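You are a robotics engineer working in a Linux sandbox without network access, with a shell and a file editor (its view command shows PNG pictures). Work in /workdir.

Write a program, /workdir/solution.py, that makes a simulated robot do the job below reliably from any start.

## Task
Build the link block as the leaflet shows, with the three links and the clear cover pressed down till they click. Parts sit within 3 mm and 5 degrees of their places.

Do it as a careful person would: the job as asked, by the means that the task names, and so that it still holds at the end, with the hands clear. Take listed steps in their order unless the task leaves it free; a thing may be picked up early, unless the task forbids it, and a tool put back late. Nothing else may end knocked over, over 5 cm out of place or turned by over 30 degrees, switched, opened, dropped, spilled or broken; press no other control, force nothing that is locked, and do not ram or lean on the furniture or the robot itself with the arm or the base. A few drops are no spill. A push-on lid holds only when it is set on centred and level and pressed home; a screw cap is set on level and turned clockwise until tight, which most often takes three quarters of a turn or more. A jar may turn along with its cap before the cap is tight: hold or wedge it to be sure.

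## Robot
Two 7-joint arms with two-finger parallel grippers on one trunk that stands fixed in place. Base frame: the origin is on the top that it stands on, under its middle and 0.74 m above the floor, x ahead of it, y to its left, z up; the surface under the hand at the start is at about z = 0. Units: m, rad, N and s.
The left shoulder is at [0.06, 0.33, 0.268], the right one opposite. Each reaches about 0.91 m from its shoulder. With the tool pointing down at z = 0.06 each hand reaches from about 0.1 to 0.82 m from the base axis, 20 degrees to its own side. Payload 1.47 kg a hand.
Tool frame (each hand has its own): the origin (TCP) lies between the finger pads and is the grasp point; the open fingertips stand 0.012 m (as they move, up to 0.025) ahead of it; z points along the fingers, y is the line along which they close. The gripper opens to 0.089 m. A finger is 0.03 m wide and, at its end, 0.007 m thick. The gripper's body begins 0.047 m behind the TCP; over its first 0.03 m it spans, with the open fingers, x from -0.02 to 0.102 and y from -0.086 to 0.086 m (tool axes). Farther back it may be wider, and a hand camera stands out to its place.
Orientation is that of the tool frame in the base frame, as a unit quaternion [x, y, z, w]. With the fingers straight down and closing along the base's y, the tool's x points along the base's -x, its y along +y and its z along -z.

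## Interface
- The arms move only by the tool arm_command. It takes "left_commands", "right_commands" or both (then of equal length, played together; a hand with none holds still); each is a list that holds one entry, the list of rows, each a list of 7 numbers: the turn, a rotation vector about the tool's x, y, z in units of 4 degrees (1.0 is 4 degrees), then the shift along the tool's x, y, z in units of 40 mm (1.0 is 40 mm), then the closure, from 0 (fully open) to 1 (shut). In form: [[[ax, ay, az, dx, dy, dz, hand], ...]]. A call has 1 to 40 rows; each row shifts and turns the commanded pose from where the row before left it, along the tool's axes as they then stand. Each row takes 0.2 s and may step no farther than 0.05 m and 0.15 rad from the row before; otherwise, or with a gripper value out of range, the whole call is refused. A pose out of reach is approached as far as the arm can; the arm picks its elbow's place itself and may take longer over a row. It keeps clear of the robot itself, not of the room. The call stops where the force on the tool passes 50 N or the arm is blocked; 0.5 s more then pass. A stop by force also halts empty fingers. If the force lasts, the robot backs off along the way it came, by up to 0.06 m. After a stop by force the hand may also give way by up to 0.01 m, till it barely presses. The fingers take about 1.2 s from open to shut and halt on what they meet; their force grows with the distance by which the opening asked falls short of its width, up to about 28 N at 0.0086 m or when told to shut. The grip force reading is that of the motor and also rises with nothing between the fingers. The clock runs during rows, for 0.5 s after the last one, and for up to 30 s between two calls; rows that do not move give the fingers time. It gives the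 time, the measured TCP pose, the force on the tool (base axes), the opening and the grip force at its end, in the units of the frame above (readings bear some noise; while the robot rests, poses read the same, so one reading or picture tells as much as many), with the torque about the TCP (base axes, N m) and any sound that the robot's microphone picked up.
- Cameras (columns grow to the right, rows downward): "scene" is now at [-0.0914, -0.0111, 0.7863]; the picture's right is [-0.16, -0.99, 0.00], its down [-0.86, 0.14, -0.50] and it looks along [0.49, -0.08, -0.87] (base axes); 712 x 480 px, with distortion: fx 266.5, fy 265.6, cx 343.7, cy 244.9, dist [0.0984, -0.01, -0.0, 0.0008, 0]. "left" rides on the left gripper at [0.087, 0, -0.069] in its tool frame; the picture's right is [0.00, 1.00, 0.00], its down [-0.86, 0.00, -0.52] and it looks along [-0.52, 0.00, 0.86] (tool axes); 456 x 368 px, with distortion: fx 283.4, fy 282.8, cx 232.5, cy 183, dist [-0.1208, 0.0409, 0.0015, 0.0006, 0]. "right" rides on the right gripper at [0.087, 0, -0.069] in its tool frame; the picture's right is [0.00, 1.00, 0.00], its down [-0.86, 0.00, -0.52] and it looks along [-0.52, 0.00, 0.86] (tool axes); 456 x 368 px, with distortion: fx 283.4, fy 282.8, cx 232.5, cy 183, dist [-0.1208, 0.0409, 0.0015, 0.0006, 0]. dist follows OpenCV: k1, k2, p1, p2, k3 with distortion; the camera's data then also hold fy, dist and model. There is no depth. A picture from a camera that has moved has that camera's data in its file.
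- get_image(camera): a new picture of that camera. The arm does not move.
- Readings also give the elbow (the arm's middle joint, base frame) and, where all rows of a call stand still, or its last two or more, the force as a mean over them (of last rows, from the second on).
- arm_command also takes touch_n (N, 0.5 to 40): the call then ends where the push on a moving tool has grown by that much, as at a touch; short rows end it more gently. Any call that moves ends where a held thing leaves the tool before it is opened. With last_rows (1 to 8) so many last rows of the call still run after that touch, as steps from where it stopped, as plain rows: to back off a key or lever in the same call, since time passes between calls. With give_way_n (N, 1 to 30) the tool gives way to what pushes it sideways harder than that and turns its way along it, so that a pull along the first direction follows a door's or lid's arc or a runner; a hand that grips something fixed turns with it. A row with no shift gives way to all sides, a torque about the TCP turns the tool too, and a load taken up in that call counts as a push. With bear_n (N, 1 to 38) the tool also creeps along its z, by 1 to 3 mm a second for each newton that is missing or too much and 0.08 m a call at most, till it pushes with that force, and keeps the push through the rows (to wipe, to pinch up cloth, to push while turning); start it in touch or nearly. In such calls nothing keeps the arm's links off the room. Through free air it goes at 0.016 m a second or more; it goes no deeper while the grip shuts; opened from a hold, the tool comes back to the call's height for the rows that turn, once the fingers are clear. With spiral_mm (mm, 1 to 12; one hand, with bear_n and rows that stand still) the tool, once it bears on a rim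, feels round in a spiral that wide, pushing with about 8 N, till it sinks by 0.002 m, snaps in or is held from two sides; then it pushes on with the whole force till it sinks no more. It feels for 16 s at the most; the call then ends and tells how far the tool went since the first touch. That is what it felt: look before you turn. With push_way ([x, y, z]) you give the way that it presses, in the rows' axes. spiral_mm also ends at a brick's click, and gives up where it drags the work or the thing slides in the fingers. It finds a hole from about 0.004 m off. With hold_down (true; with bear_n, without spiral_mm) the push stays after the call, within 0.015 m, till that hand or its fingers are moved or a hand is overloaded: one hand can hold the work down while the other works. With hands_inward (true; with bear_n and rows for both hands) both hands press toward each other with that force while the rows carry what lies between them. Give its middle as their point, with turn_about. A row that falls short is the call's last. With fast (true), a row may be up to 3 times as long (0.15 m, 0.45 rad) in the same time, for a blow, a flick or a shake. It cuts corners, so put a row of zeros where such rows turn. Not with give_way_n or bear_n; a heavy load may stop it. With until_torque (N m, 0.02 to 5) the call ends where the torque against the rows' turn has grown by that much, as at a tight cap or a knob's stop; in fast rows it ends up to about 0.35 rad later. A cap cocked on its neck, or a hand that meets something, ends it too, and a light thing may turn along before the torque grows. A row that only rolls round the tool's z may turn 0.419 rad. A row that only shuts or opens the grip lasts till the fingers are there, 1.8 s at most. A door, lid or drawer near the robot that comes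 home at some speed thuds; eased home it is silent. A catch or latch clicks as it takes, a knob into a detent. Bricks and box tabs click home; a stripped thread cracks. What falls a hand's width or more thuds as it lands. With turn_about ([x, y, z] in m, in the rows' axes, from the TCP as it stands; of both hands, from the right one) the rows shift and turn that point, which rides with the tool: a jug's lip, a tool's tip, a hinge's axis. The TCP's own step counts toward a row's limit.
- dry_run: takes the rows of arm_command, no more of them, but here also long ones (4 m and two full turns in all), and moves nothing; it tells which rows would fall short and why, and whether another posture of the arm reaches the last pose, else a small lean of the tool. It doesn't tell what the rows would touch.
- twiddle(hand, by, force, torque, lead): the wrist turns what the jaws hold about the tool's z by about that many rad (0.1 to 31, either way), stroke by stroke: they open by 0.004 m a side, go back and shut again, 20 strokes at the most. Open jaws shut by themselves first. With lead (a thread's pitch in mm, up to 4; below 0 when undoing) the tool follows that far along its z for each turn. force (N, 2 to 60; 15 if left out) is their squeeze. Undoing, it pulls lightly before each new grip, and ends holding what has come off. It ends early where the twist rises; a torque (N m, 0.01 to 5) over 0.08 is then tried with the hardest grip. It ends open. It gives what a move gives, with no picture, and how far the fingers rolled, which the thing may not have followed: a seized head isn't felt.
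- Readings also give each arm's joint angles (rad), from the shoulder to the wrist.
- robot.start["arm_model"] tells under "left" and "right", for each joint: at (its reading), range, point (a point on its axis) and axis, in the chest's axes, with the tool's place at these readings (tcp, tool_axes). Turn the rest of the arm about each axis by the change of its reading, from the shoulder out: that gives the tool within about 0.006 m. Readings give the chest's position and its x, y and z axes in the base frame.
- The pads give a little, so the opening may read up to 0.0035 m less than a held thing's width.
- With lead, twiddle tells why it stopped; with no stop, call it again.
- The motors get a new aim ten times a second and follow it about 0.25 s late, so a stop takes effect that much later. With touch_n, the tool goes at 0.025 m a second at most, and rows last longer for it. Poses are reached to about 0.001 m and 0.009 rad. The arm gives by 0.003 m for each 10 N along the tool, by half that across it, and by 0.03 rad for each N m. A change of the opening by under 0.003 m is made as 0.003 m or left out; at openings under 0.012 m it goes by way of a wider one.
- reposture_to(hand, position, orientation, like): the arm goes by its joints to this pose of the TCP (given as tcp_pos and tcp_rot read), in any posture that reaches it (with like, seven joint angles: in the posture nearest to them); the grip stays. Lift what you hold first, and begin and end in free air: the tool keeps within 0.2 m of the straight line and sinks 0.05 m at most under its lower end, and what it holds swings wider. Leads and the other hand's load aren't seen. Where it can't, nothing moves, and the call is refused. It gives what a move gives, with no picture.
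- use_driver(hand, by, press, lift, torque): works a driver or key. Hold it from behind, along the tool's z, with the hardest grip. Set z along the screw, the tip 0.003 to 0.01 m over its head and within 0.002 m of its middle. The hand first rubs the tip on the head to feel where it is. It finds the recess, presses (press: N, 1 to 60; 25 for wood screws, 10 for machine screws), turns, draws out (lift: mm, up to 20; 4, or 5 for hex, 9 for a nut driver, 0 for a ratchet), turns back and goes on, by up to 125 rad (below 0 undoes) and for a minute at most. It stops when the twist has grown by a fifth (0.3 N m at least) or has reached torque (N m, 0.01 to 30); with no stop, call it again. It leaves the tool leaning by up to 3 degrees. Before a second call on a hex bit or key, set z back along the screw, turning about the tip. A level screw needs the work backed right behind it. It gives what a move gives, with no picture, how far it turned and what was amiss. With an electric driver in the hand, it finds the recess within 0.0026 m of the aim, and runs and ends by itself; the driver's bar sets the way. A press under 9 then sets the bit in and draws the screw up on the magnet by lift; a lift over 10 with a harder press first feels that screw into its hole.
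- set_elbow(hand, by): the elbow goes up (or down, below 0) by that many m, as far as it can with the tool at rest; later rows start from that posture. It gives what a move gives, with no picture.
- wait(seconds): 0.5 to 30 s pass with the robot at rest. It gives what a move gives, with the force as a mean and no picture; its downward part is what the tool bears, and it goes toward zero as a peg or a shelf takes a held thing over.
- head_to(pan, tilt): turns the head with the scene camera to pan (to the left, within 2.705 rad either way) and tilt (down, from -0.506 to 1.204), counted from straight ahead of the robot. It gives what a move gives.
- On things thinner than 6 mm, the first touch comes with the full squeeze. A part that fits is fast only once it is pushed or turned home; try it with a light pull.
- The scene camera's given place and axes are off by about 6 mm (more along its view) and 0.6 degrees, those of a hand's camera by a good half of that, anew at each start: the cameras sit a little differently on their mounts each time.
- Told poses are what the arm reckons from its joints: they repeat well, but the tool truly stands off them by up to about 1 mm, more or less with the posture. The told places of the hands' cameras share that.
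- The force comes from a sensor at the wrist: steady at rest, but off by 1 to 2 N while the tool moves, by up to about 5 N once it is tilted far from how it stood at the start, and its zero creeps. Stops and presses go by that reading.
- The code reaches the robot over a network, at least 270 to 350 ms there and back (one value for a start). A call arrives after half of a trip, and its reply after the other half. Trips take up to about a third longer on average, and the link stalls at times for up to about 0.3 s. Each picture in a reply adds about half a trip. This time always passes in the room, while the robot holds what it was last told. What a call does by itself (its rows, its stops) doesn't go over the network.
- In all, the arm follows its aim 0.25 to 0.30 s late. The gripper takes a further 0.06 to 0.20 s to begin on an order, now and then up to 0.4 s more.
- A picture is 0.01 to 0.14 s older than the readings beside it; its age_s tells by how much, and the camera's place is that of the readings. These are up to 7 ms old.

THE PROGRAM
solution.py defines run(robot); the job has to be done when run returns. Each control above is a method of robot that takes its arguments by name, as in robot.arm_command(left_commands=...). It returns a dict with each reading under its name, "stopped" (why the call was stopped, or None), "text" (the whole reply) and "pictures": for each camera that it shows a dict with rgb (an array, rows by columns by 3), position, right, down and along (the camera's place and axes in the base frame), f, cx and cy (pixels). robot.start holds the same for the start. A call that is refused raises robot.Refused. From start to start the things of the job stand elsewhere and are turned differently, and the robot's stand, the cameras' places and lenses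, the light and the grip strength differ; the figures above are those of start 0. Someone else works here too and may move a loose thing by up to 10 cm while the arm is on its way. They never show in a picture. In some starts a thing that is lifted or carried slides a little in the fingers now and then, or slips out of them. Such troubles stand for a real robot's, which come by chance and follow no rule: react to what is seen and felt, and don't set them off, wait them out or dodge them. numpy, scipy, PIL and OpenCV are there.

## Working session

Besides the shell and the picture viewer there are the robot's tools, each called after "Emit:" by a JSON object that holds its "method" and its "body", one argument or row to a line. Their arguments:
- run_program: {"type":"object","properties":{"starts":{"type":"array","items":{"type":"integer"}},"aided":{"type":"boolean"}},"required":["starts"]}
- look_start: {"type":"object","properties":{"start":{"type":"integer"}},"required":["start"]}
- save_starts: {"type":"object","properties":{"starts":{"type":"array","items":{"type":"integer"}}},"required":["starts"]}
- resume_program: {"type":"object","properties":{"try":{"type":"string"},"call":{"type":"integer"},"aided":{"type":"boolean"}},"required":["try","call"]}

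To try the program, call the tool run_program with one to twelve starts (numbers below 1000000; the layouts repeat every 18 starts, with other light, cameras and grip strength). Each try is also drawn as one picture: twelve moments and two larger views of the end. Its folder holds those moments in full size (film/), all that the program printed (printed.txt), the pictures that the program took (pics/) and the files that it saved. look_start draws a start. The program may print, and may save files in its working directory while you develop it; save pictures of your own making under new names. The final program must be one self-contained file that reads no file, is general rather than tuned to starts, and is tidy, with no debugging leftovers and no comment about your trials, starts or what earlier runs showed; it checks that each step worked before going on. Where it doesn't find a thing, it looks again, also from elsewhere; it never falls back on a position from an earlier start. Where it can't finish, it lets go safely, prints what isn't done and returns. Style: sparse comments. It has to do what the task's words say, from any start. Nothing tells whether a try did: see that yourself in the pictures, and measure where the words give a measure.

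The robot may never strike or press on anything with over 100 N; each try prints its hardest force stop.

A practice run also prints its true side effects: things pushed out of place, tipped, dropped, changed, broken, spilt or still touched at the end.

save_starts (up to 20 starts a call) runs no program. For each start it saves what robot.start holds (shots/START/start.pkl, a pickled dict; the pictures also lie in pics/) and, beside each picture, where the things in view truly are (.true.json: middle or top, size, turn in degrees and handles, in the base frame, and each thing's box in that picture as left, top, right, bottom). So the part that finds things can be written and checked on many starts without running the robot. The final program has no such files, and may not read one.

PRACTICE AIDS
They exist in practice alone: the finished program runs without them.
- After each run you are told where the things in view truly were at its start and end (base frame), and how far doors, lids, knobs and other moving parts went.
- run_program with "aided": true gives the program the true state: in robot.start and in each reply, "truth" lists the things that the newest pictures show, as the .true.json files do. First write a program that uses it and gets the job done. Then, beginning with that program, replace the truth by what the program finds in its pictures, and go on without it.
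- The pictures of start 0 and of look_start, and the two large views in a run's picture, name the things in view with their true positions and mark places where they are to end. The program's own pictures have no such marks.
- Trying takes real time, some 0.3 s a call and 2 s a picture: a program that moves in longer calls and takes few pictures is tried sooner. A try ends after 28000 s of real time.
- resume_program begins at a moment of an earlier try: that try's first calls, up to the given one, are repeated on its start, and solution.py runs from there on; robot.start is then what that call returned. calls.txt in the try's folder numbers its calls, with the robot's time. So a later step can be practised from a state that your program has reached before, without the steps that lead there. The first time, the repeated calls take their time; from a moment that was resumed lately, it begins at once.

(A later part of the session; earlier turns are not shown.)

```bash
cd /workdir; sed -n '255,480p' runs/030_start2032/calls.txt | awk '{printf "%s:%s:%s ", $1,$2,substr($4,1,3)} END {print ""}'; ls runs/030_start2032/pics | grep png | tr '\n' ' '; ls runs/030_start2032/film; cat dev/p0_dev.py; cat dev/rp.py
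```

```text
255:595.4:arm 256:595.7:get 257:597.1:arm 258:599.5:arm 259:600.5:arm 260:604.0:arm 261:606.5:rep 262:608.2:rep 263:615.4:arm 264:615.6:get 265:617.9:rep 266:618.2:get 267:626.1:arm 268:626.4:get 269:630.6:arm 270:630.9:get 271:634.0:arm 272:634.3:get 273:636.9:arm 274:640.4:arm 275:640.7:get 276:644.1:arm 277:644.4:get 278:648.6:arm 279:649.0:get 280:653.2:arm 281:653.5:get 282:656.9:arm 283:657.2:get 284:684.0:arm 285:684.3:get 286:688.5:arm 287:688.8:get 288:696.8:arm 289:697.1:get 290:703.1:arm 291:705.6:rep 292:706.0:get 293:708.8:rep 294:709.1:get 295:713.0:rep 296:713.4:get 297:718.7:arm 298:720.8:rep 299:721.1:get 300:722.9:arm 301:725.6:arm 302:726.6:arm 303:729.9:arm 304:732.0:rep 305:733.4:rep 306:739.3:arm 307:739.6:get 308:742.6:arm 309:742.9:get 310:750.8:arm 311:751.1:get 312:754.5:arm 313:754.8:get 314:757.1:arm 315:757.4:get 316:759.8:arm 317:767.3:arm 318:767.6:get 319:770.6:arm 320:771.0:get 321:778.9:arm 322:779.2:get 323:782.8:arm 324:783.1:get 325:785.7:arm 326:786.0:get 327:811.4:arm 328:811.8:get 329:815.2:arm 330:815.6:get 331:823.4:arm 332:823.7:get 333:829.7:arm 334:833.3:rep 335:833.6:get 336:837.3:rep 337:837.6:get 338:840.1:rep 339:842.3:rep 340:842.6:get 341:847.4:arm 342:853.0:rep 343:853.3:get 344:855.0:arm 345:857.1:arm 346:858.3:arm 347:859.3:arm 348:866.0:rep 349:867.6:rep 350:873.3:rep 351:873.6:get 352:875.8:arm 353:876.1:get 354:884.0:arm 355:884.3:get 356:887.7:arm 357:888.0:get 358:890.4:arm 359:890.8:get 360:893.6:arm 361:900.3:arm 362:900.6:get 363:903.4:arm 364:903.7:get 365:911.6:arm 366:911.9:get 367:915.3:arm 368:916.4:arm 369:916.7:get 370:919.5:arm 371:920.5:arm 372:920.9:get 373:947.6:arm 374:947.9:get 375:951.4:arm 376:951.7:get 377:959.5:arm 378:959.9:get 379:966.8:arm 380:970.3:rep 381:970.6:get 382:974.4:rep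 383:974.7:get 384:977.7:rep 385:978.0:get 386:985.7:rep 387:987.6:arm 388:992.2:arm 389:993.3:arm 390:993.6:get 391:994.9:arm 392:997.4:arm 393:998.5:arm 394:999.7:rep 395:1004.2:arm 396:1005.2:arm 397:1007.1:rep 398:1013.6:arm 399:1013.9:get 400:1016.3:rep 401:1016.6:get 402:1024.5:arm 403:1024.8:get 404:1028.4:arm 405:1028.7:get 406:1031.1:arm 407:1031.4:get 408:1034.0:arm 409:1041.1:arm 410:1041.5:get 411:1048.8:rep 412:1049.1:get 413:1052.7:arm 414:1053.0:get 415:1057.2:arm 416:1057.5:get 417:1061.0:arm 418:1061.3:get 419:1087.2:arm 420:1087.5:get 421:1090.9:arm 422:1091.2:get 423:1099.2:arm 424:1099.5:get 425:1106.4:arm 426:1106.8:get 427:1111.8:arm 428:1114.4:rep 429:1114.7:get 430:1117.6:rep 431:1117.9:get 432:1121.0:rep 433:1121.3:get 434:1129.6:rep 435:1130.7:arm 436:1133.1:rep 437:1135.3:rep 438:1135.6:get 439:1137.0:arm 440:1139.6:arm 441:1141.5:arm 442:1142.7:rep 443:1146.4:rep 444:1149.9:rep 445:1155.5:arm 446:1155.9:get 447:1158.0:rep 448:1158.3:get 449:1166.2:arm 450:1166.5:get 451:1170.7:arm 452:1171.0:get 453:1174.0:arm 454:1174.3:get 455:1176.8:arm 456:1183.3:rep 457:1183.6:get 458:1187.5:arm 459:1187.8:get 460:1195.7:arm 461:1196.0:get 462:1200.2:arm 463:1200.5:get 464:1204.0:arm 465:1204.3:get 466:1229.1:arm 467:1229.4:get 468:1233.6:arm 469:1233.9:get 470:1241.8:arm 471:1242.1:get 472:1248.0:arm 473:1251.4:rep 474:1251.7:get 475:1254.6:rep 476:1254.9:get 477:1258.0:rep 478:1258.4:get 479:1263.8:arm 480:1266.3:arm 
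000_left.png 000_right.png 000_scene.png 006_left.png 008_left.png 011_left.png 013_left.png 016_left.png 020_right.png 022_right.png 025_right.png 027_right.png 030_right.png 032_right.png 035_right.png 037_right.png 043_left.png 045_left.png 048_left.png 053_right.png 061_right.png 070_right.png 076_left.png 085_left.png 093_left.png 096_left.png 103_left.png 111_left.png 115_left.png 121_left.png 128_left.png 132_left.png 138_left.png 146_left.png 149_left.png 157_left.png 165_left.png 170_right.png 172_right.png 174_right.png 179_left.png 186_left.png 195_left.png 198_left.png 200_left.png 203_left.png 212_right.png 213_left.png 224_right.png 236_left.png 238_left.png 240_left.png 244_left.png 251_left.png 253_left.png 256_left.png 258_left.png 260_left.png 263_right.png 265_right.png 268_right.png 271_right.png 274_right.png 278_right.png 280_right.png 282_right.png 286_left.png 288_left.png 291_left.png 294_left.png 302_left.png 304_left.png 307_left.png 309_left.png 311_left.png 314_right.png 316_right.png 318_right.png 320_right.png 322_right.png 325_right.png 327_right.png 329_right.png 332_left.png 334_left.png 336_left.png 340_left.png 348_left.png 350_left.png 352_left.png 354_left.png 356_left.png 360_right.png 362_right.png 364_right.png 366_right.png 368_right.png 371_right.png 373_right.png 375_right.png 378_left.png 380_left.png 383_left.png 386_left.png 395_left.png 397_left.png 399_left.png 401_left.png 403_left.png 407_right.png 409_right.png 411_right.png 414_right.png 417_right.png 419_right.png 422_right.png 424_right.png 427_left.png 429_left.png 431_left.png 436_right.png 446_left.png 448_left.png 450_left.png 452_left.png 454_left.png 457_right.png 459_right.png 462_right.png 464_right.png 466_right.png 468_right.png 470_right.png 472_right.png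 474_right.png 478_left.png 480_left.png 482_left.png 487_right.png 495_left.png 497_left.png 499_left.png 502_left.png 504_left.png 507_right.png 509_right.png 511_right.png 513_right.png 515_right.png 517_right.png 520_right.png 522_right.png 525_left.png 527_left.png 529_left.png 532_left.png 541_right.png 542_left.png 551_right.png 561_right.png 567_right.png 573_right.png 576_right.png 582_right.png 597_right.png 599_right.png 601_right.png 603_right.png 606_right.png 608_right.png 610_right.png 613_right.png 618_right.png 621_right.png 628_right.png 630_right.png 632_right.png 635_right.png 641_right.png 00_0s.png
01_58s.png
02_137s.png
03_172s.png
04_237s.png
05_334s.png
06_463s.png
07_684s.png
08_948s.png
09_1112s.png
10_1305s.png
11_1510s.png


import pickle, re, time, sys
np.set_printoptions(precision=1, suppress=True, linewidth=250)
_NOTES = None
_STATE = dict(n=0, t=0.0)
def note(*a):
    global _NOTES
    if _NOTES is None: _NOTES = open('notes.txt', 'w')
    print('%d/%.0f' % (_STATE['n'], _STATE['t']), *[round(float(x), 2) if isinstance(x, np.floating) else x for x in a], file=_NOTES, flush=True)
def fixstr(F): return f'{F[:3,3]*1000} {np.round(np.degrees(rotvec(F)),2).tolist()}'
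def delta(a, b, axes=np.eye(4)):
    R = axes[:3, :3]
    d = (b[:3, 3] - a[:3, 3]) @ R * 1000; r = np.degrees(rotvec(b @ inverse(a))) @ R
    return '(%.1f %.1f %.1f|%.1f %.1f %.1f)' % (*d, *r)
def tail(r): return ' | '.join(l for l in r['text'].split('\n') if l and not re.match(r'(left_|right_|chest|head|time_s|left joints|right joints)', l))[:300]
class Logged:
    def __init__(self, robot):
        self._r, self.start, self.Refused = robot, robot.start, robot.Refused
        self._f = open('log.txt', 'w'); self._p = open('replies.pkl', 'wb'); self._h = 'left'
        pickle.dump(('start', {}, dict(robot.start)), self._p)
    def __getattr__(self, name):
        def call(**kw):
            short = {k: (f'{len(v[0])} rows sum {np.round(np.sum(v[0], 0)[:6], 2).tolist()} c={v[0][-1][6]:.2f}' if k.endswith('commands') else np.round(v, 2).tolist() if isinstance(v, list) else v) for k, v in kw.items()}
            _STATE['n'] += 1
            try: r = getattr(self._r, name)(**kw)
            except self.Refused as e:
                print(_STATE['n'], name, short, 'REFUSED', e, file=self._f, flush=True); pickle.dump((name, kw, str(e)), self._p); self._p.flush(); raise
            pickle.dump((name, kw, dict(r)), self._p); self._p.flush()
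            _STATE['t'] = r.get('time_s', _STATE['t'])
            h = self._h = kw.get('hand') or ('left' if 'left_commands' in kw else 'right' if 'right_commands' in kw else self._h)
            st = f"t={r['time_s']:.1f} {np.array(r[h + '_tcp_pos']) * 1000} q{np.round(r[h + '_joint angles'], 2).tolist()} w={r[h + '_gripper_width'] * 1000:.1f} F{np.array(r[h + '_ft_force'])}" if 'left_tcp_pos' in r else ''
            print(_STATE['n'], name, short, st, tail(r) if name != 'get_image' else '', file=self._f, flush=True)
            return r
        return call

import os
def HOOK(*starts): return any(os.getcwd().endswith('start%d' % n) for n in starts)

CFG = eval(open('/workdir/dev/cfg.py').read()) if '/runs/' in os.getcwd() else {}
def DROP(kind, seat):
    if not CFG.get('drops'): return False
    if not hasattr(DROP, 'rng'):
        DROP.rng = np.random.default_rng([int(x) for x in re.findall(r'\d+', os.getcwd())]); DROP.at = list(CFG['drops']); DROP.sigma = CFG.get('sigma', 0.012)
    i = next(i for i, s in enumerate(STEPS) if s.kind is kind and np.allclose(s.pose[:3, 3], seat[:3, 3]))
    if i in DROP.at: DROP.at.remove(i); return True
def DUMP(part, views, job):
    if '/runs/' in os.getcwd():
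        with open('exam.pkl', 'ab') as f: pickle.dump(dict(n=_STATE['n'], kind=part.kind.name, pose=part.pose, views=[v.n for v in views], known=[(t.kind.name, t.pose) for t in job.things(part)], fitted=len(job.fitted), base=job.base.pose), f)
# replay helper: calls(run) -> list of (n,name,kw,reply); view(run,n)
import os,sys,pickle,glob,time
sys.path.insert(0,'/workdir/dev')
from mont import mont
exec(compile(open('/workdir/solution.py').read(),'/workdir/solution.py','exec'))
def note(*a): print(*a)
def calls(run):
    f=open(glob.glob(f'/workdir/runs/{run}*/replies.pkl')[0],'rb'); out=[]
    while True:
        try: out.append(pickle.load(f))
        except (EOFError,pickle.UnpicklingError): return out
class R0:
    def __init__(s,start): s.start=start
class Replay:
    def __init__(s,run):
        s.C=calls(run); s.dir=glob.glob(f'/workdir/runs/{run}*/')[0]; s.fix={}
        for l in open(s.dir+'notes.txt'):
            if 'calibrated' in l:
                t=[float(x) for x in l.split('[')[1].split(']')[0].split()]; r=eval('['+l.split('[')[2].split(']')[0]+']')
                s.fix[l.split()[2]]=shift(*np.array(t)*MM)@spin(np.radians(r))
        s.A={h:Arm(R0(s.C[0][2]),h) for h in('left','right')}; s.A['left'].other,s.A['right'].other=s.A['right'],s.A['left']
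        for h,a in s.A.items(): a.camera_fix=s.fix.get(h,np.eye(4))
    def at(s,n):
        r=next(c[2] for c in s.C[n::-1] if isinstance(c[2],dict) and 'left_tcp_pos' in c[2])
        for a in s.A.values(): a.read(r)
    def view(s,n):
        s.at(n); h=s.C[n][1]['camera']; p=s.C[n][2]['pictures'][h]; v=View(p,s.A[h]); v.raw=p['rgb']; return v
def draw(v,things,z=2,crop=None):
    im=cv2.resize(v.raw[...,::-1],None,fx=z,fy=z,interpolation=cv2.INTER_CUBIC)
    for t in things:
        p,r,o,s=v.edges(t,bodies_near(t,things),2)
        if not len(p): continue
        h=(s*np.exp(-.5*(o/.8)**2)).max(1)
        for (x,y),g in zip(v.project(p),h):
            cv2.circle(im,(int((x+.5)*z*8-4),int((y+.5)*z*8-4)),7,(255,255,0) if g>.4 else (255,0,255),-1,cv2.LINE_AA,3)
    if crop is not None:
        x0,x1,y0,y1=crop; im=im[y0*z:y1*z,x0*z:x1*z]
    return im[::-1,::-1].copy()
if __name__=='__main__':
    R=Replay(sys.argv[1]); ims=[]
    crop=eval(sys.argv[5]) if len(sys.argv)>5 else None
    for n in eval(sys.argv[2]):
        if n>=len(R.C) or R.C[n][0]!='get_image': continue
        im=draw(R.view(n),[],2,crop); cv2.putText(im,f"{n} {R.C[n][1]['camera']}",(3,24),0,0.9,(0,255,255),2); ims.append(im)
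    mont(ims,'/workdir/tmp/v.png',int(sys.argv[3]),float(sys.argv[4])/2)
```

```bash
cd /workdir; python - <<'E'
import cv2,numpy as np
d='runs/030_start2032/pics/'
fs=['244_left','251_left','253_left','256_left','294_left','340_left','386_left','436_right','487_right','532_left','541_right','542_left']
ims=[]
for f in fs:
    im=cv2.imread(d+f+'.png'); cv2.putText(im,f,(3,20),0,0.7,(0,255,255),2); ims.append(im)
cv2.imwrite('tmp/v.png',np.vstack([np.hstack(ims[i:i+3]) for i in range(0,12,3)]))
E
```

```text
(no output)
```

View /workdir/tmp/v.png

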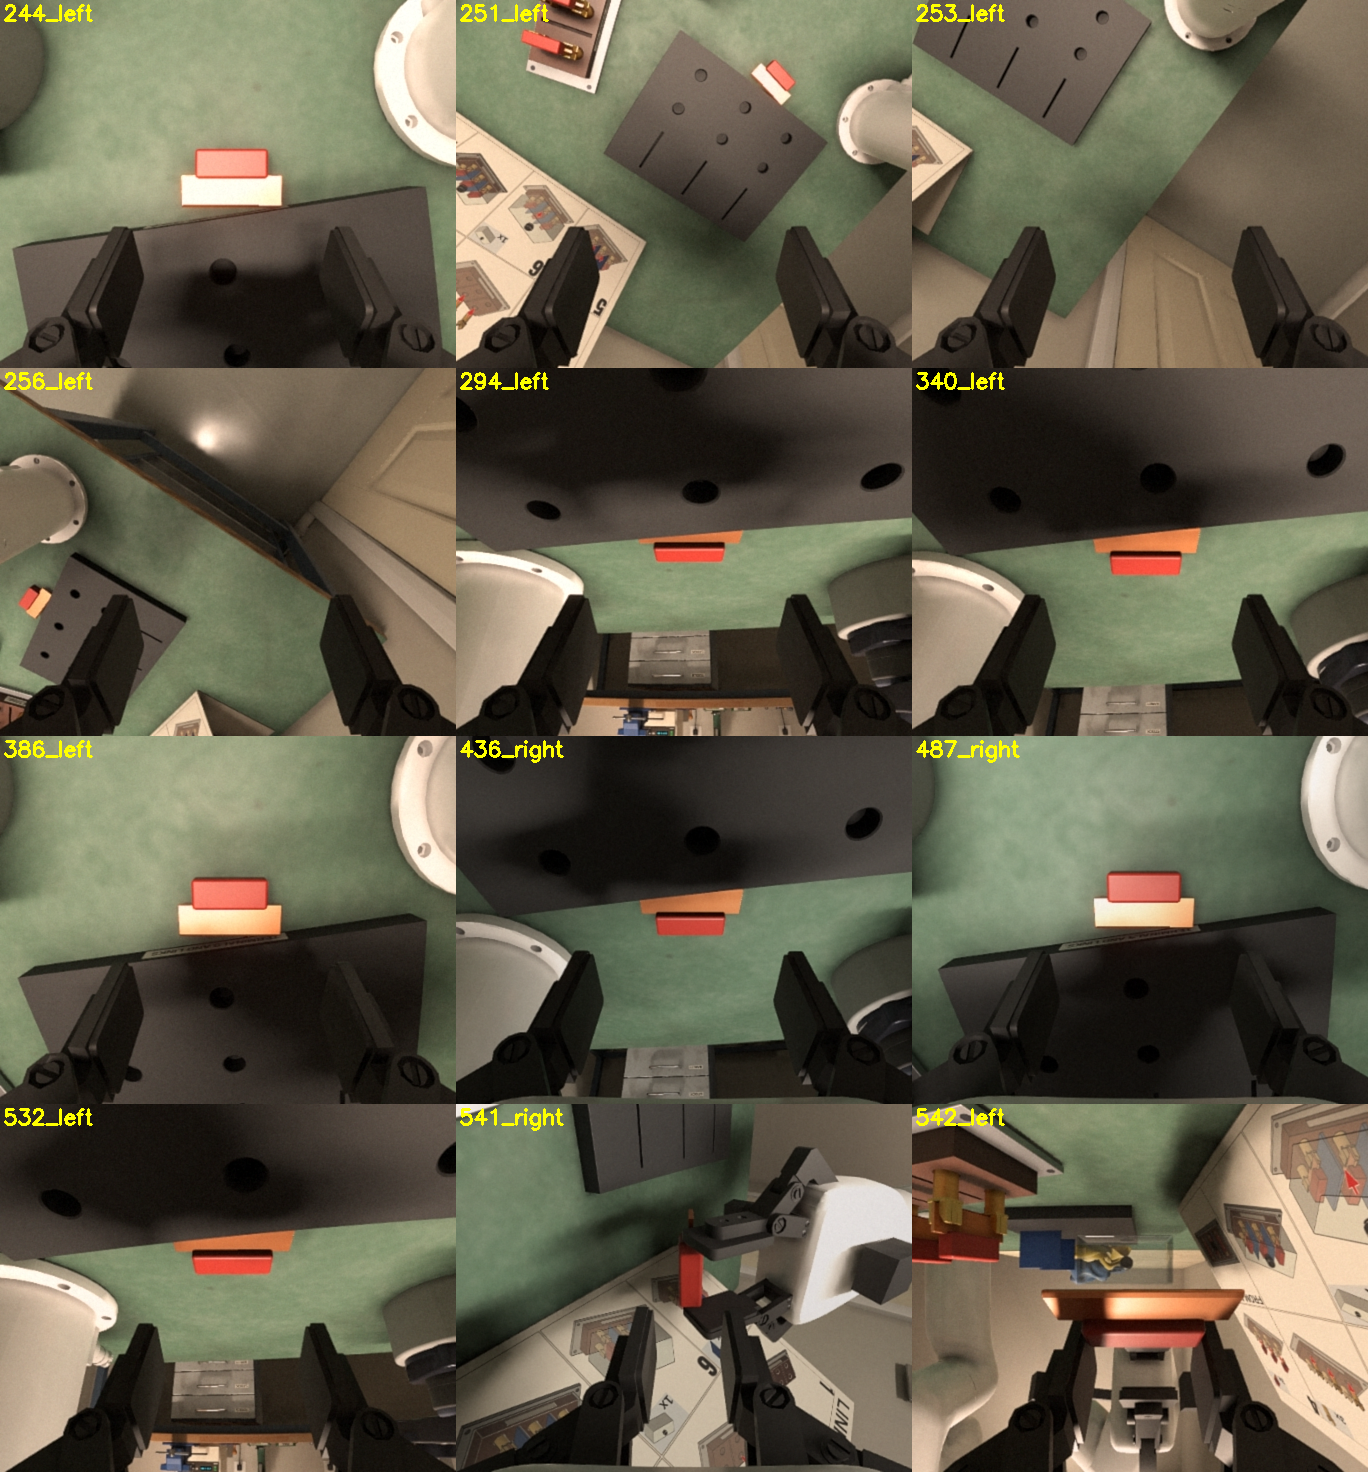

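```bash
cd /workdir; cat dev/p1_geom.py | sed -n 1,135p; cat runs/030_start2032/pics/006_left.json
```

```text
"""Builds the link block: six fork terminals, three links, two barriers and the clear cover.

The hands' cameras find each thing by fitting its shape to the pictures. Parts that lie are stood up or passed from
hand to hand. A step counts as done only when the part shows in its seat or has clicked.
"""
import collections
import contextlib
import functools
import itertools
import math

import cv2
import numpy as np
from scipy import ndimage
from scipy.spatial import ConvexHull
from scipy.spatial.transform import Rotation

MM = 0.001
UP = np.array([0.0, 0.0, 1.0])


class Trouble(Exception):
    """A step did not work."""


class NoWay(Trouble):
    """The arm has no clear way to a pose."""


# ---------------------------------------------------------------- poses

def shift(x=0.0, y=0.0, z=0.0):
    pose = np.eye(4)
    pose[:3, 3] = x, y, z
    return pose


def spin(vector):
    pose = np.eye(4)
    pose[:3, :3] = cv2.Rodrigues(np.asarray(vector, float))[0]
    return pose


def turn(axis, degrees):
    return spin(np.eye(3)["xyz".index(axis)] * math.radians(degrees))


def flat(x, y, z, degrees):
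    return shift(x, y, z) @ turn("z", degrees)


def pointing_down(position, yaw=0.0, lean=0.0):
    """Tool pose; the camera faces along yaw, and lean swings the fingers that way too."""
    return flat(*position, yaw) @ turn("y", 180 - lean)


def raised(pose, height):
    return shift(z=height) @ pose


def backed(pose, distance):
    return pose @ shift(z=-distance)


def inverse(pose):
    out = np.eye(4)
    out[:3, :3] = pose[:3, :3].T
    out[:3, 3] = -pose[:3, :3].T @ pose[:3, 3]
    return out


def apply(pose, points):
    return np.asarray(points) @ pose[:3, :3].T + pose[:3, 3]


def rotvec(pose):
    return Rotation.from_matrix(pose[..., :3, :3]).as_rotvec()


def heading(vector):
    return math.degrees(math.atan2(vector[1], vector[0]))


def wrap(angle, period=360.0):
    return (angle + period / 2) % period - period / 2


def angle_between(a, b):
    return math.degrees(math.acos(np.clip(np.dot(a, b), -1, 1)))


def gap(a, b):
    """Distance (m) and angle (degrees) between two poses."""
    return np.linalg.norm(a[:3, 3] - b[:3, 3]), math.degrees(np.linalg.norm(rotvec(inverse(a) @ b)))


def unit(vectors):
    return vectors / np.maximum(np.linalg.norm(vectors, axis=-1, keepdims=True), 1e-12)


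def moved_planes(pose, planes):
    return planes @ inverse(pose)


# ---------------------------------------------------------------- shapes

class Solid:
    """A convex body, given by its corners in mm."""

    def __init__(self, corners, colour=None):
        self.corners = np.array(corners, float) * MM
        self.colour = colour
        hull = ConvexHull(self.corners)
        self.planes = hull.equations[np.unique(hull.equations.round(6) + 0.0, axis=0, return_index=True)[1]]
        self.edges = []
        for i, others in enumerate(hull.neighbors):
            for j in others[others > i]:
                normals = hull.equations[[i, j], :3]
                if normals[0] @ normals[1] < 0.9999:
                    ends = sorted(set(hull.simplices[i]) & set(hull.simplices[j]))
                    self.edges.append((*self.corners[ends], *normals))


def box(x, y, z, colour=None):
    spans = [span if isinstance(span, tuple) else (-span, span) for span in (x, y, z)]
    return Solid(list(itertools.product(*spans)), colour)


def ring(x, y, z, radius, count=24):
    angles = np.arange(count) * 2 * math.pi / count
    return [(x + radius * math.cos(a), y + radius * math.sin(a), z) for a in angles]


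def rectangle(x, y, z, half_x, half_y):
    return [(x + i * half_x, y + j * half_y, z) for i, j in ((-1, -1), (1, -1), (1, 1), (-1, 1))]
{"position": [0.1896, 0.051, 0.4157], "right": [0.0004, 1.0, 0.0009], "down": [0.9451, -0.0007, 0.3269], "along": [0.3269, 0.0007, -0.9451], "f": 283.4, "cx": 232.5, "cy": 183.0, "fy": 282.8, "dist": [-0.1208, 0.0409, 0.0015, 0.0006, 0], "model": "radial", "age_s": 0.025}
```

```bash
cd /workdir; cat dev/p2_vision.py
```

```text
# ---------------------------------------------------------------- the things

class Kind:
    """What one sort of thing looks like: convex solids, and marks drawn on upward faces."""

    def __init__(self, name, solids, step, marks=(), clear=False):
        self.name, self.solids, self.clear = name, solids, clear
        self.corners = np.vstack([solid.corners for solid in solids])
        self.low, self.high = self.corners.min(0), self.corners.max(0)
        self.middle = (self.low + self.high) / 2
        self.radius = np.linalg.norm(self.high - self.middle)
        self.block = box(*zip(self.low / MM, self.high / MM)).planes
        plain = all(len(solid.planes) == 6 for solid in solids)
        self.blocks = [solid.planes for solid in solids] if plain else [self.block]
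        spans = [np.linspace(a, b, math.ceil((b - a) / 0.022) + 1) for a, b in zip(self.low, self.high)]
        self.filling = np.array([(*point, 0.002) for point in itertools.product(*spans)])
        edges = [edge for solid in solids for edge in solid.edges]
        for mark in marks:
            mark = np.array(mark) * MM
            edges += [(a, b, UP, -UP) for a, b in zip(mark, np.roll(mark, 1, 0))]
        samples = []
        for a, b, first, second in edges:
            count = max(1, round(np.linalg.norm(b - a) / MM / step))
            samples += [(a + (b - a) * (i + 0.5) / count, unit(b - a), first, second) for i in range(count)]
        self.points, self.tangents, self.first, self.second = np.array(samples).transpose(1, 0, 2)
        self.sharp = (self.first * self.second).sum(1) < 0.85


def prong(side):
    outline = ((1.6, 36), (8.2, 36), (8.2, 50), (6.3, 50), (1.6, 45.3))
    return Solid([(x, side * y, z) for x in (-6, 6) for y, z in outline], "gold")


def cylinder(radius, bottom, top, colour):
    return Solid(ring(0, 0, bottom, radius) + ring(0, 0, top, radius), colour)


HOLES = [(x, y) for y in (22, -22) for x in (-52, 0, 52)]
TERMINAL = Kind("terminal", [cylinder(7, 0.4, 34, "gold"), box(7, 8.2, (34, 36), "gold"), prong(1), prong(-1)], 1.8)
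LINK = Kind("link", [box(1.5, 31, (0, 20), "copper"), box(6.8, 21.8, (18.2, 35.8), "red")], 1.6)
BARRIER = Kind("barrier", [box(2, 34, (0, 74), "blue")], 1.4)
KNOB = Kind("knob", [cylinder(13.3, 91.5, 104.3, "dark")], 4, clear=True)
COVER = Kind("cover", [box(83.1, 43.1, (0, 84)), *KNOB.solids], 4, clear=True)
OPENINGS = [ring(x, y, 28, 7.87, 12) for x, y in HOLES] + [rectangle(x, 0, 28, 2.25, 34.6) for x in (-26, 26)]
BASE = Kind("base", [box(97.4, 51.6, (0, 8.5), "silver"), box(80, 40, (8.5, 28), "brown")], 4, OPENINGS)
BOARD = Kind("board", [box(130, 100, (0, 18), "dark")], 8)
LEAFLET = Kind("leaflet", [Solid(rectangle(0, 0, 0, 210, 97) + rectangle(0, 0, 265, 210, 2), "white")], 12)
PILLAR = Kind("pillar", [Solid(ring(0, 0, 0, 64, 12) + ring(0, 0, 260, 60, 12), "white")], 50)


def assembly(fitted):
    """The base and the parts in it as one kind of thing."""
    solids = [Solid(apply(step.pose, solid.corners) / MM, solid.colour)
              for step in fitted for solid in step.kind.solids]
    return Kind("base", BASE.solids + solids, 4, OPENINGS)


class Thing:
    def __init__(self, kind, pose, doubtful=True):
        self.kind, self.pose, self.doubtful = kind, pose, doubtful
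        self.views = {}

    @property
    def middle(self):
        return apply(self.pose, self.kind.middle)

    @property
    def block(self):
        return moved_planes(self.pose, self.kind.block)

    @property
    def blocks(self):
        return [moved_planes(self.pose, planes) for planes in self.kind.blocks]

    def bodies(self, colour=None):
        """The planes of its opaque solids, or of those of one colour."""
        return [moved_planes(self.pose, solid.planes) for solid in self.kind.solids
                if solid.colour and colour in (None, solid.colour)]


def hidden(eye, points, bodies, margin):
    """Which points lie behind or inside convex bodies that are grown by the margin."""
    out = np.zeros(len(points), bool)
    for planes in bodies:
        distance = planes[:, :3] @ eye + planes[:, 3] - margin
        rate = (points - eye) @ planes[:, :3].T
        at = -distance / np.where(abs(rate) < 1e-12, 1e-12, rate)
        out |= np.where(rate < 0, at, 0).max(1) < np.where(rate < 0, 1, at).min(1).clip(max=1)
    return out


# ---------------------------------------------------------------- pictures

def finger_solids(width):
    half, tip = width / 2 / MM, fingertip(width) / MM
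    solids = []
    for side in (-1, 1):
        pad = [(x, half + y, tip - z) for x in (-15, 15) for y in (0, 7) for z in (0, 42)]
        back = [(x, half + y, tip - z) for x in (-8, 8) for y in (7, 12.5) for z in (7, 42)]
        lever = [(x, y, z) for x in (-18, 18)
                 for y, z in ((half + 1, tip - 42), (half + 19, tip - 36), (46 + 0.9 * half, tip - 72), (62, -75),
                              (6, -50))]
        solids += [Solid(np.array(corners) * (1, side, 1)) for corners in (pad, back, lever)]
    return solids


def sample(image, pixels):
    pixels = pixels.astype(np.float32)
    return cv2.remap(image, pixels[..., 0], pixels[..., 1], cv2.INTER_LINEAR)


def ramp(value, zero, one):
    return np.clip((value - zero) / (one - zero), 0, 1)


def colour_maps(rgb):
    """How much each pixel looks like each colour, with the green mat as the reference."""
    level = np.log(rgb + 8)
    red, blue, light = level[..., 0] - level[..., 1], level[..., 2] - level[..., 1], level.max(2)
    mat = (red < -0.1) & (blue < -0.04) & (blue > -0.35) & (light > 4)
    if mat.mean() < 0.03:
        red, blue, light = red + 0.16, blue + 0.19, light - 4.85
    else:
        red, blue, light = (channel - np.median(channel[mat]) for channel in (red, blue, light))
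    warmth = red + 0.45 * blue
    white = ramp(np.hypot(red - 0.21, blue - 0.08), 0.2, 0.12) * ramp(light, 0, 0.25)
    glare = white * ramp(light, 0.3, 0.5)
    return {
        "gold": np.maximum(ramp(blue, -0.03, -0.18) * ramp(red, 0.08, 0.16) * ramp(warmth, 0.48, 0.36), 0.5 * glare),
        "red": ramp(red, 0.5, 0.66) * ramp(blue, -0.18, -0.08),
        "copper": np.maximum(ramp(warmth, 0.22, 0.38) * ramp(blue, 0.02, -0.08), 0.8 * glare),
        "blue": ramp(blue, 0.24, 0.36),
        "brown": ramp(red, 0.22, 0.29) * ramp(red, 0.72, 0.6) * ramp(blue, -0.15, -0.05),
        "dark": ramp(np.hypot(red - 0.17, blue - 0.15), 0.13, 0.08) * ramp(light, 0.15, -0.05),
        "black": ramp(light, -0.3, -1.2),
        "white": white}


# The colours against which a part's colour stands out.
UNLIKE = {"gold": ("brown", "silver", "red", "blue"), "copper": ("brown", "silver", "blue"),
          "red": ("brown", "silver", "gold", "copper", "blue"), "blue": ("brown", "silver", "gold", "copper", "red"),
          "black": ("brown", "silver", "gold", "copper", "red", "blue", "white")}


class View:
    """One picture of a hand's camera."""

    def __init__(self, picture, arm):
        self.arm, self.tool = arm, arm.pose
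        self.n = _STATE['n']  # DEV
        self.told = shift(*picture["position"])
        self.told[:3, :3] = Rotation.from_matrix(
            np.array([picture[axis] for axis in ("right", "down", "along")]).T).as_matrix()
        self.focal = np.array([picture["f"], picture.get("fy", picture["f"])])
        self.centre = np.array([picture["cx"], picture["cy"]])
        self.distortion = [*picture.get("dist", ()), 0, 0, 0, 0, 0][:5]
        self.rgb = cv2.GaussianBlur(np.asarray(picture["rgb"], np.float32), (0, 0), 0.6)
        self.colours = colour_maps(self.rgb)
        yellow = (self.colours["gold"] > 0.6).astype(np.uint8)
        blobs = ndimage.label(yellow)[0]
        wide = cv2.distanceTransform(yellow, cv2.DIST_L2, 3) > 0.017 * self.focal[0] / self.told[2, 3]
        self.cloth = np.isin(blobs, blobs[wide])
        self.colours["gold"][ndimage.binary_dilation(self.cloth, iterations=2)] = 0
        self.size = np.array(self.rgb.shape[1::-1])
        self.hand = finger_solids(arm.width)
        self.fingers = [moved_planes(arm.pose, solid.planes) for solid in self.hand]
        if gap(arm.pose, arm.other.pose)[0] < 0.35:
            self.fingers += [moved_planes(arm.other.pose, solid.planes) for solid in finger_solids(arm.other.width)]

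    @property
    def pose(self):
        return self.told @ self.arm.camera_fix

    def project(self, points):
        local = apply(inverse(self.pose), points)
        depth = np.maximum(local[..., 2], 1e-6)
        x, y = local[..., 0] / depth, local[..., 1] / depth
        k1, k2, p1, p2, k3 = self.distortion
        r2 = np.minimum(x * x + y * y, 2.0)
        scale = 1 + r2 * (k1 + r2 * (k2 + r2 * k3))
        bent = np.stack([x * scale + 2 * p1 * x * y + p2 * (r2 + 2 * x * x),
                         y * scale + p1 * (r2 + 2 * y * y) + 2 * p2 * x * y], -1)
        return np.where(r2[..., None] < 2, bent * self.focal + self.centre, -999.0)

    def inside(self, pixels, border=0):
        return ((pixels > border) & (pixels < self.size - 1 - border)).all(-1)

    def sight(self, things, colour):
        """For each pixel, how far below a height of 1 m the colour shows clear of the fingers and the things."""
        depths = np.where(self.cloth, 0, 2).astype(np.float32)
        shapes = [(0, self.tool, solid) for solid in self.hand]
        unlike = UNLIKE.get(colour, ())
        for thing in things:
            shapes += [(1 - apply(thing.pose, solid.corners)[:, 2].max() if solid.colour in unlike else 0,
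                        thing.pose, solid) for solid in thing.kind.solids if solid.colour]
        for depth, pose, solid in sorted(shapes, key=lambda shape: -shape[0]):
            ends = np.array([edge[:2] for edge in solid.edges])
            pixels = self.project(apply(pose, np.linspace(ends[:, 0], ends[:, 1], 24).reshape(-1, 3)))
            pixels = pixels[pixels[:, 0] > -999]
            if len(pixels) > 2:
                cv2.fillConvexPoly(depths, cv2.convexHull(pixels.round().astype(np.int32)), float(depth))
        return cv2.erode(depths, np.ones((5, 5)))

    def edges(self, thing, bodies, reach):
        """Points on the thing's visible edges, their pixel rates, and the picture's edges across each."""
        kind, eye = thing.kind, self.pose[:3, 3]
        sight = unit(apply(inverse(thing.pose), eye) - kind.points)
        first, second = (kind.first * sight).sum(1), (kind.second * sight).sum(1)
        facing = np.minimum(first, second) > 0.12
        if kind.clear:
            facing |= (np.maximum(first, second) < -0.12) & (kind.points[:, 2] < 0.09)
        use = np.flatnonzero((first * second < 0) | kind.sharp & facing)
        points = apply(thing.pose, kind.points[use])
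        pixels = self.project(points)
        keep = self.inside(pixels, reach + 2)
        keep[keep] = ~(hidden(eye, points[keep], thing.bodies(), -0.2 * MM)
                       | hidden(eye, points[keep], bodies, MM) | hidden(eye, points[keep], self.fingers, 1.5 * MM))
        points, pixels, use = points[keep], pixels[keep], use[keep]
        steps = np.arange(-reach - 1, reach + 1.1, 0.5)
        if not len(points):
            return points, points, *np.zeros((2, 0, len(steps) - 4))
        rates = (self.project(points[:, None] + 1e-5 * np.eye(3)) - pixels[:, None]) / 1e-5
        along = unit(np.einsum("nij,ni->nj", rates, kind.tangents[use] @ thing.pose[:3, :3].T))
        across = along[:, ::-1] * (1, -1)
        rays = pixels[:, None] + steps[:, None] * across[:, None]
        profile = sum(sample(self.rgb, rays + side * along[:, None]) for side in (-1.2, 0, 1.2)) / 3
        slope = np.linalg.norm(profile[:, 2:] - profile[:, :-2], axis=2)
        before, middle, after = slope[:, :-2], slope[:, 1:-1], slope[:, 2:]
        peak = (middle > before) & (middle >= after)
        offsets = steps[2:-2] + 0.25 * (before - after) / np.where(peak, before + after - 2 * middle, np.inf)
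        faint = (1.5 + 0.012 * profile[:, 2:-2].mean(2)) * (1 if kind.clear else 2.5)
        share = middle / (middle.max(1, keepdims=True) + 1e-6)
        strength = peak * middle ** 2 / (middle ** 2 + faint ** 2) * np.sqrt(share)
        return points, np.einsum("nij,nj->ni", rates, across), offsets, strength


def bodies_near(thing, things, colour=None):
    return [planes for other in things if other is not thing
            and np.linalg.norm(other.middle - thing.middle) < other.kind.radius + thing.kind.radius + 0.1
            for planes in other.bodies(colour)]


def support(thing, views, others=(), both_ways=False):
    """The share of the thing's edge points that meet an edge in the pictures;
    with both_ways, the lesser share of those that fix it along its x and along its y."""
    bodies = bodies_near(thing, others)
    found = [view.edges(thing, bodies, 2)[1:] for view in views]
    rates, offsets, strength = (np.vstack(column) for column in zip(*found))
    hits = (strength * np.exp(-0.5 * (offsets / 0.8) ** 2)).max(1, initial=0)
    weights = (unit(rates) @ thing.pose[:3, :2]) ** 2 if both_ways else np.ones((len(hits), 1))
    return (hits @ weights / (weights.sum(0) + 1)).min()


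def refine(things, views, spread, reaches=(4, 2, 1.5), others=(), axes=np.eye(3), lens=None):
    """Fits things to the pictures' edges. Spread (mm, degrees) tells how far each may move along and about the axes;
    lens tells the same for the views' camera."""
    spreads = np.array([spread] * len(things) + [lens or [0] * 6], float) * np.repeat([MM, math.pi / 180], 3)
    free = np.flatnonzero(spreads)
    stiffness = np.diag(spreads.ravel()[free] ** -2.0)
    total = np.zeros(len(free))
    for reach in reaches:
        rows, offsets, strengths = [], [], []
        for index, thing in enumerate(things):
            bodies = bodies_near(thing, [*things, *others])
            for view in views:
                points, rates, offset, strength = view.edges(thing, bodies, math.ceil(reach + 1))
                row = np.zeros((len(points), *spreads.shape))
                row[:, index] = np.hstack([rates @ axes, np.cross(points - thing.middle, rates) @ axes])
                camera, eye = view.pose[:3, :3], view.pose[:3, 3]
                row[:, -1] = -np.hstack([rates @ camera, np.cross(points - eye, rates) @ camera])
                rows.append(row.reshape(len(points), spreads.size)[:, free])
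                offsets.append(offset)
                strengths.append(strength)
        rows, offsets, strengths = np.vstack(rows), np.vstack(offsets), np.vstack(strengths)
        step = np.zeros(len(free))
        for width in np.geomspace(0.7, 0.35, 10) * reach:
            weights = strengths * np.exp(-0.5 * ((offsets - (rows @ step)[:, None]) / width) ** 2)
            weights /= weights.sum(1, keepdims=True) + 0.15
            normal = rows.T @ (rows * weights.sum(1)[:, None]) / 4 + stiffness
            step = np.linalg.solve(normal, rows.T @ (weights * offsets).sum(1) / 4 - stiffness @ total)
        total += step
        steps = np.zeros(spreads.shape)
        steps.flat[free] = step
        for thing, move in zip(things, steps):
            middle = thing.middle
            thing.pose = shift(*middle + axes @ move[:3]) @ spin(axes @ move[3:]) @ shift(*-middle) @ thing.pose
        if lens:
            views[0].arm.camera_fix = views[0].arm.camera_fix @ shift(*steps[-1, :3]) @ spin(steps[-1, 3:])
```

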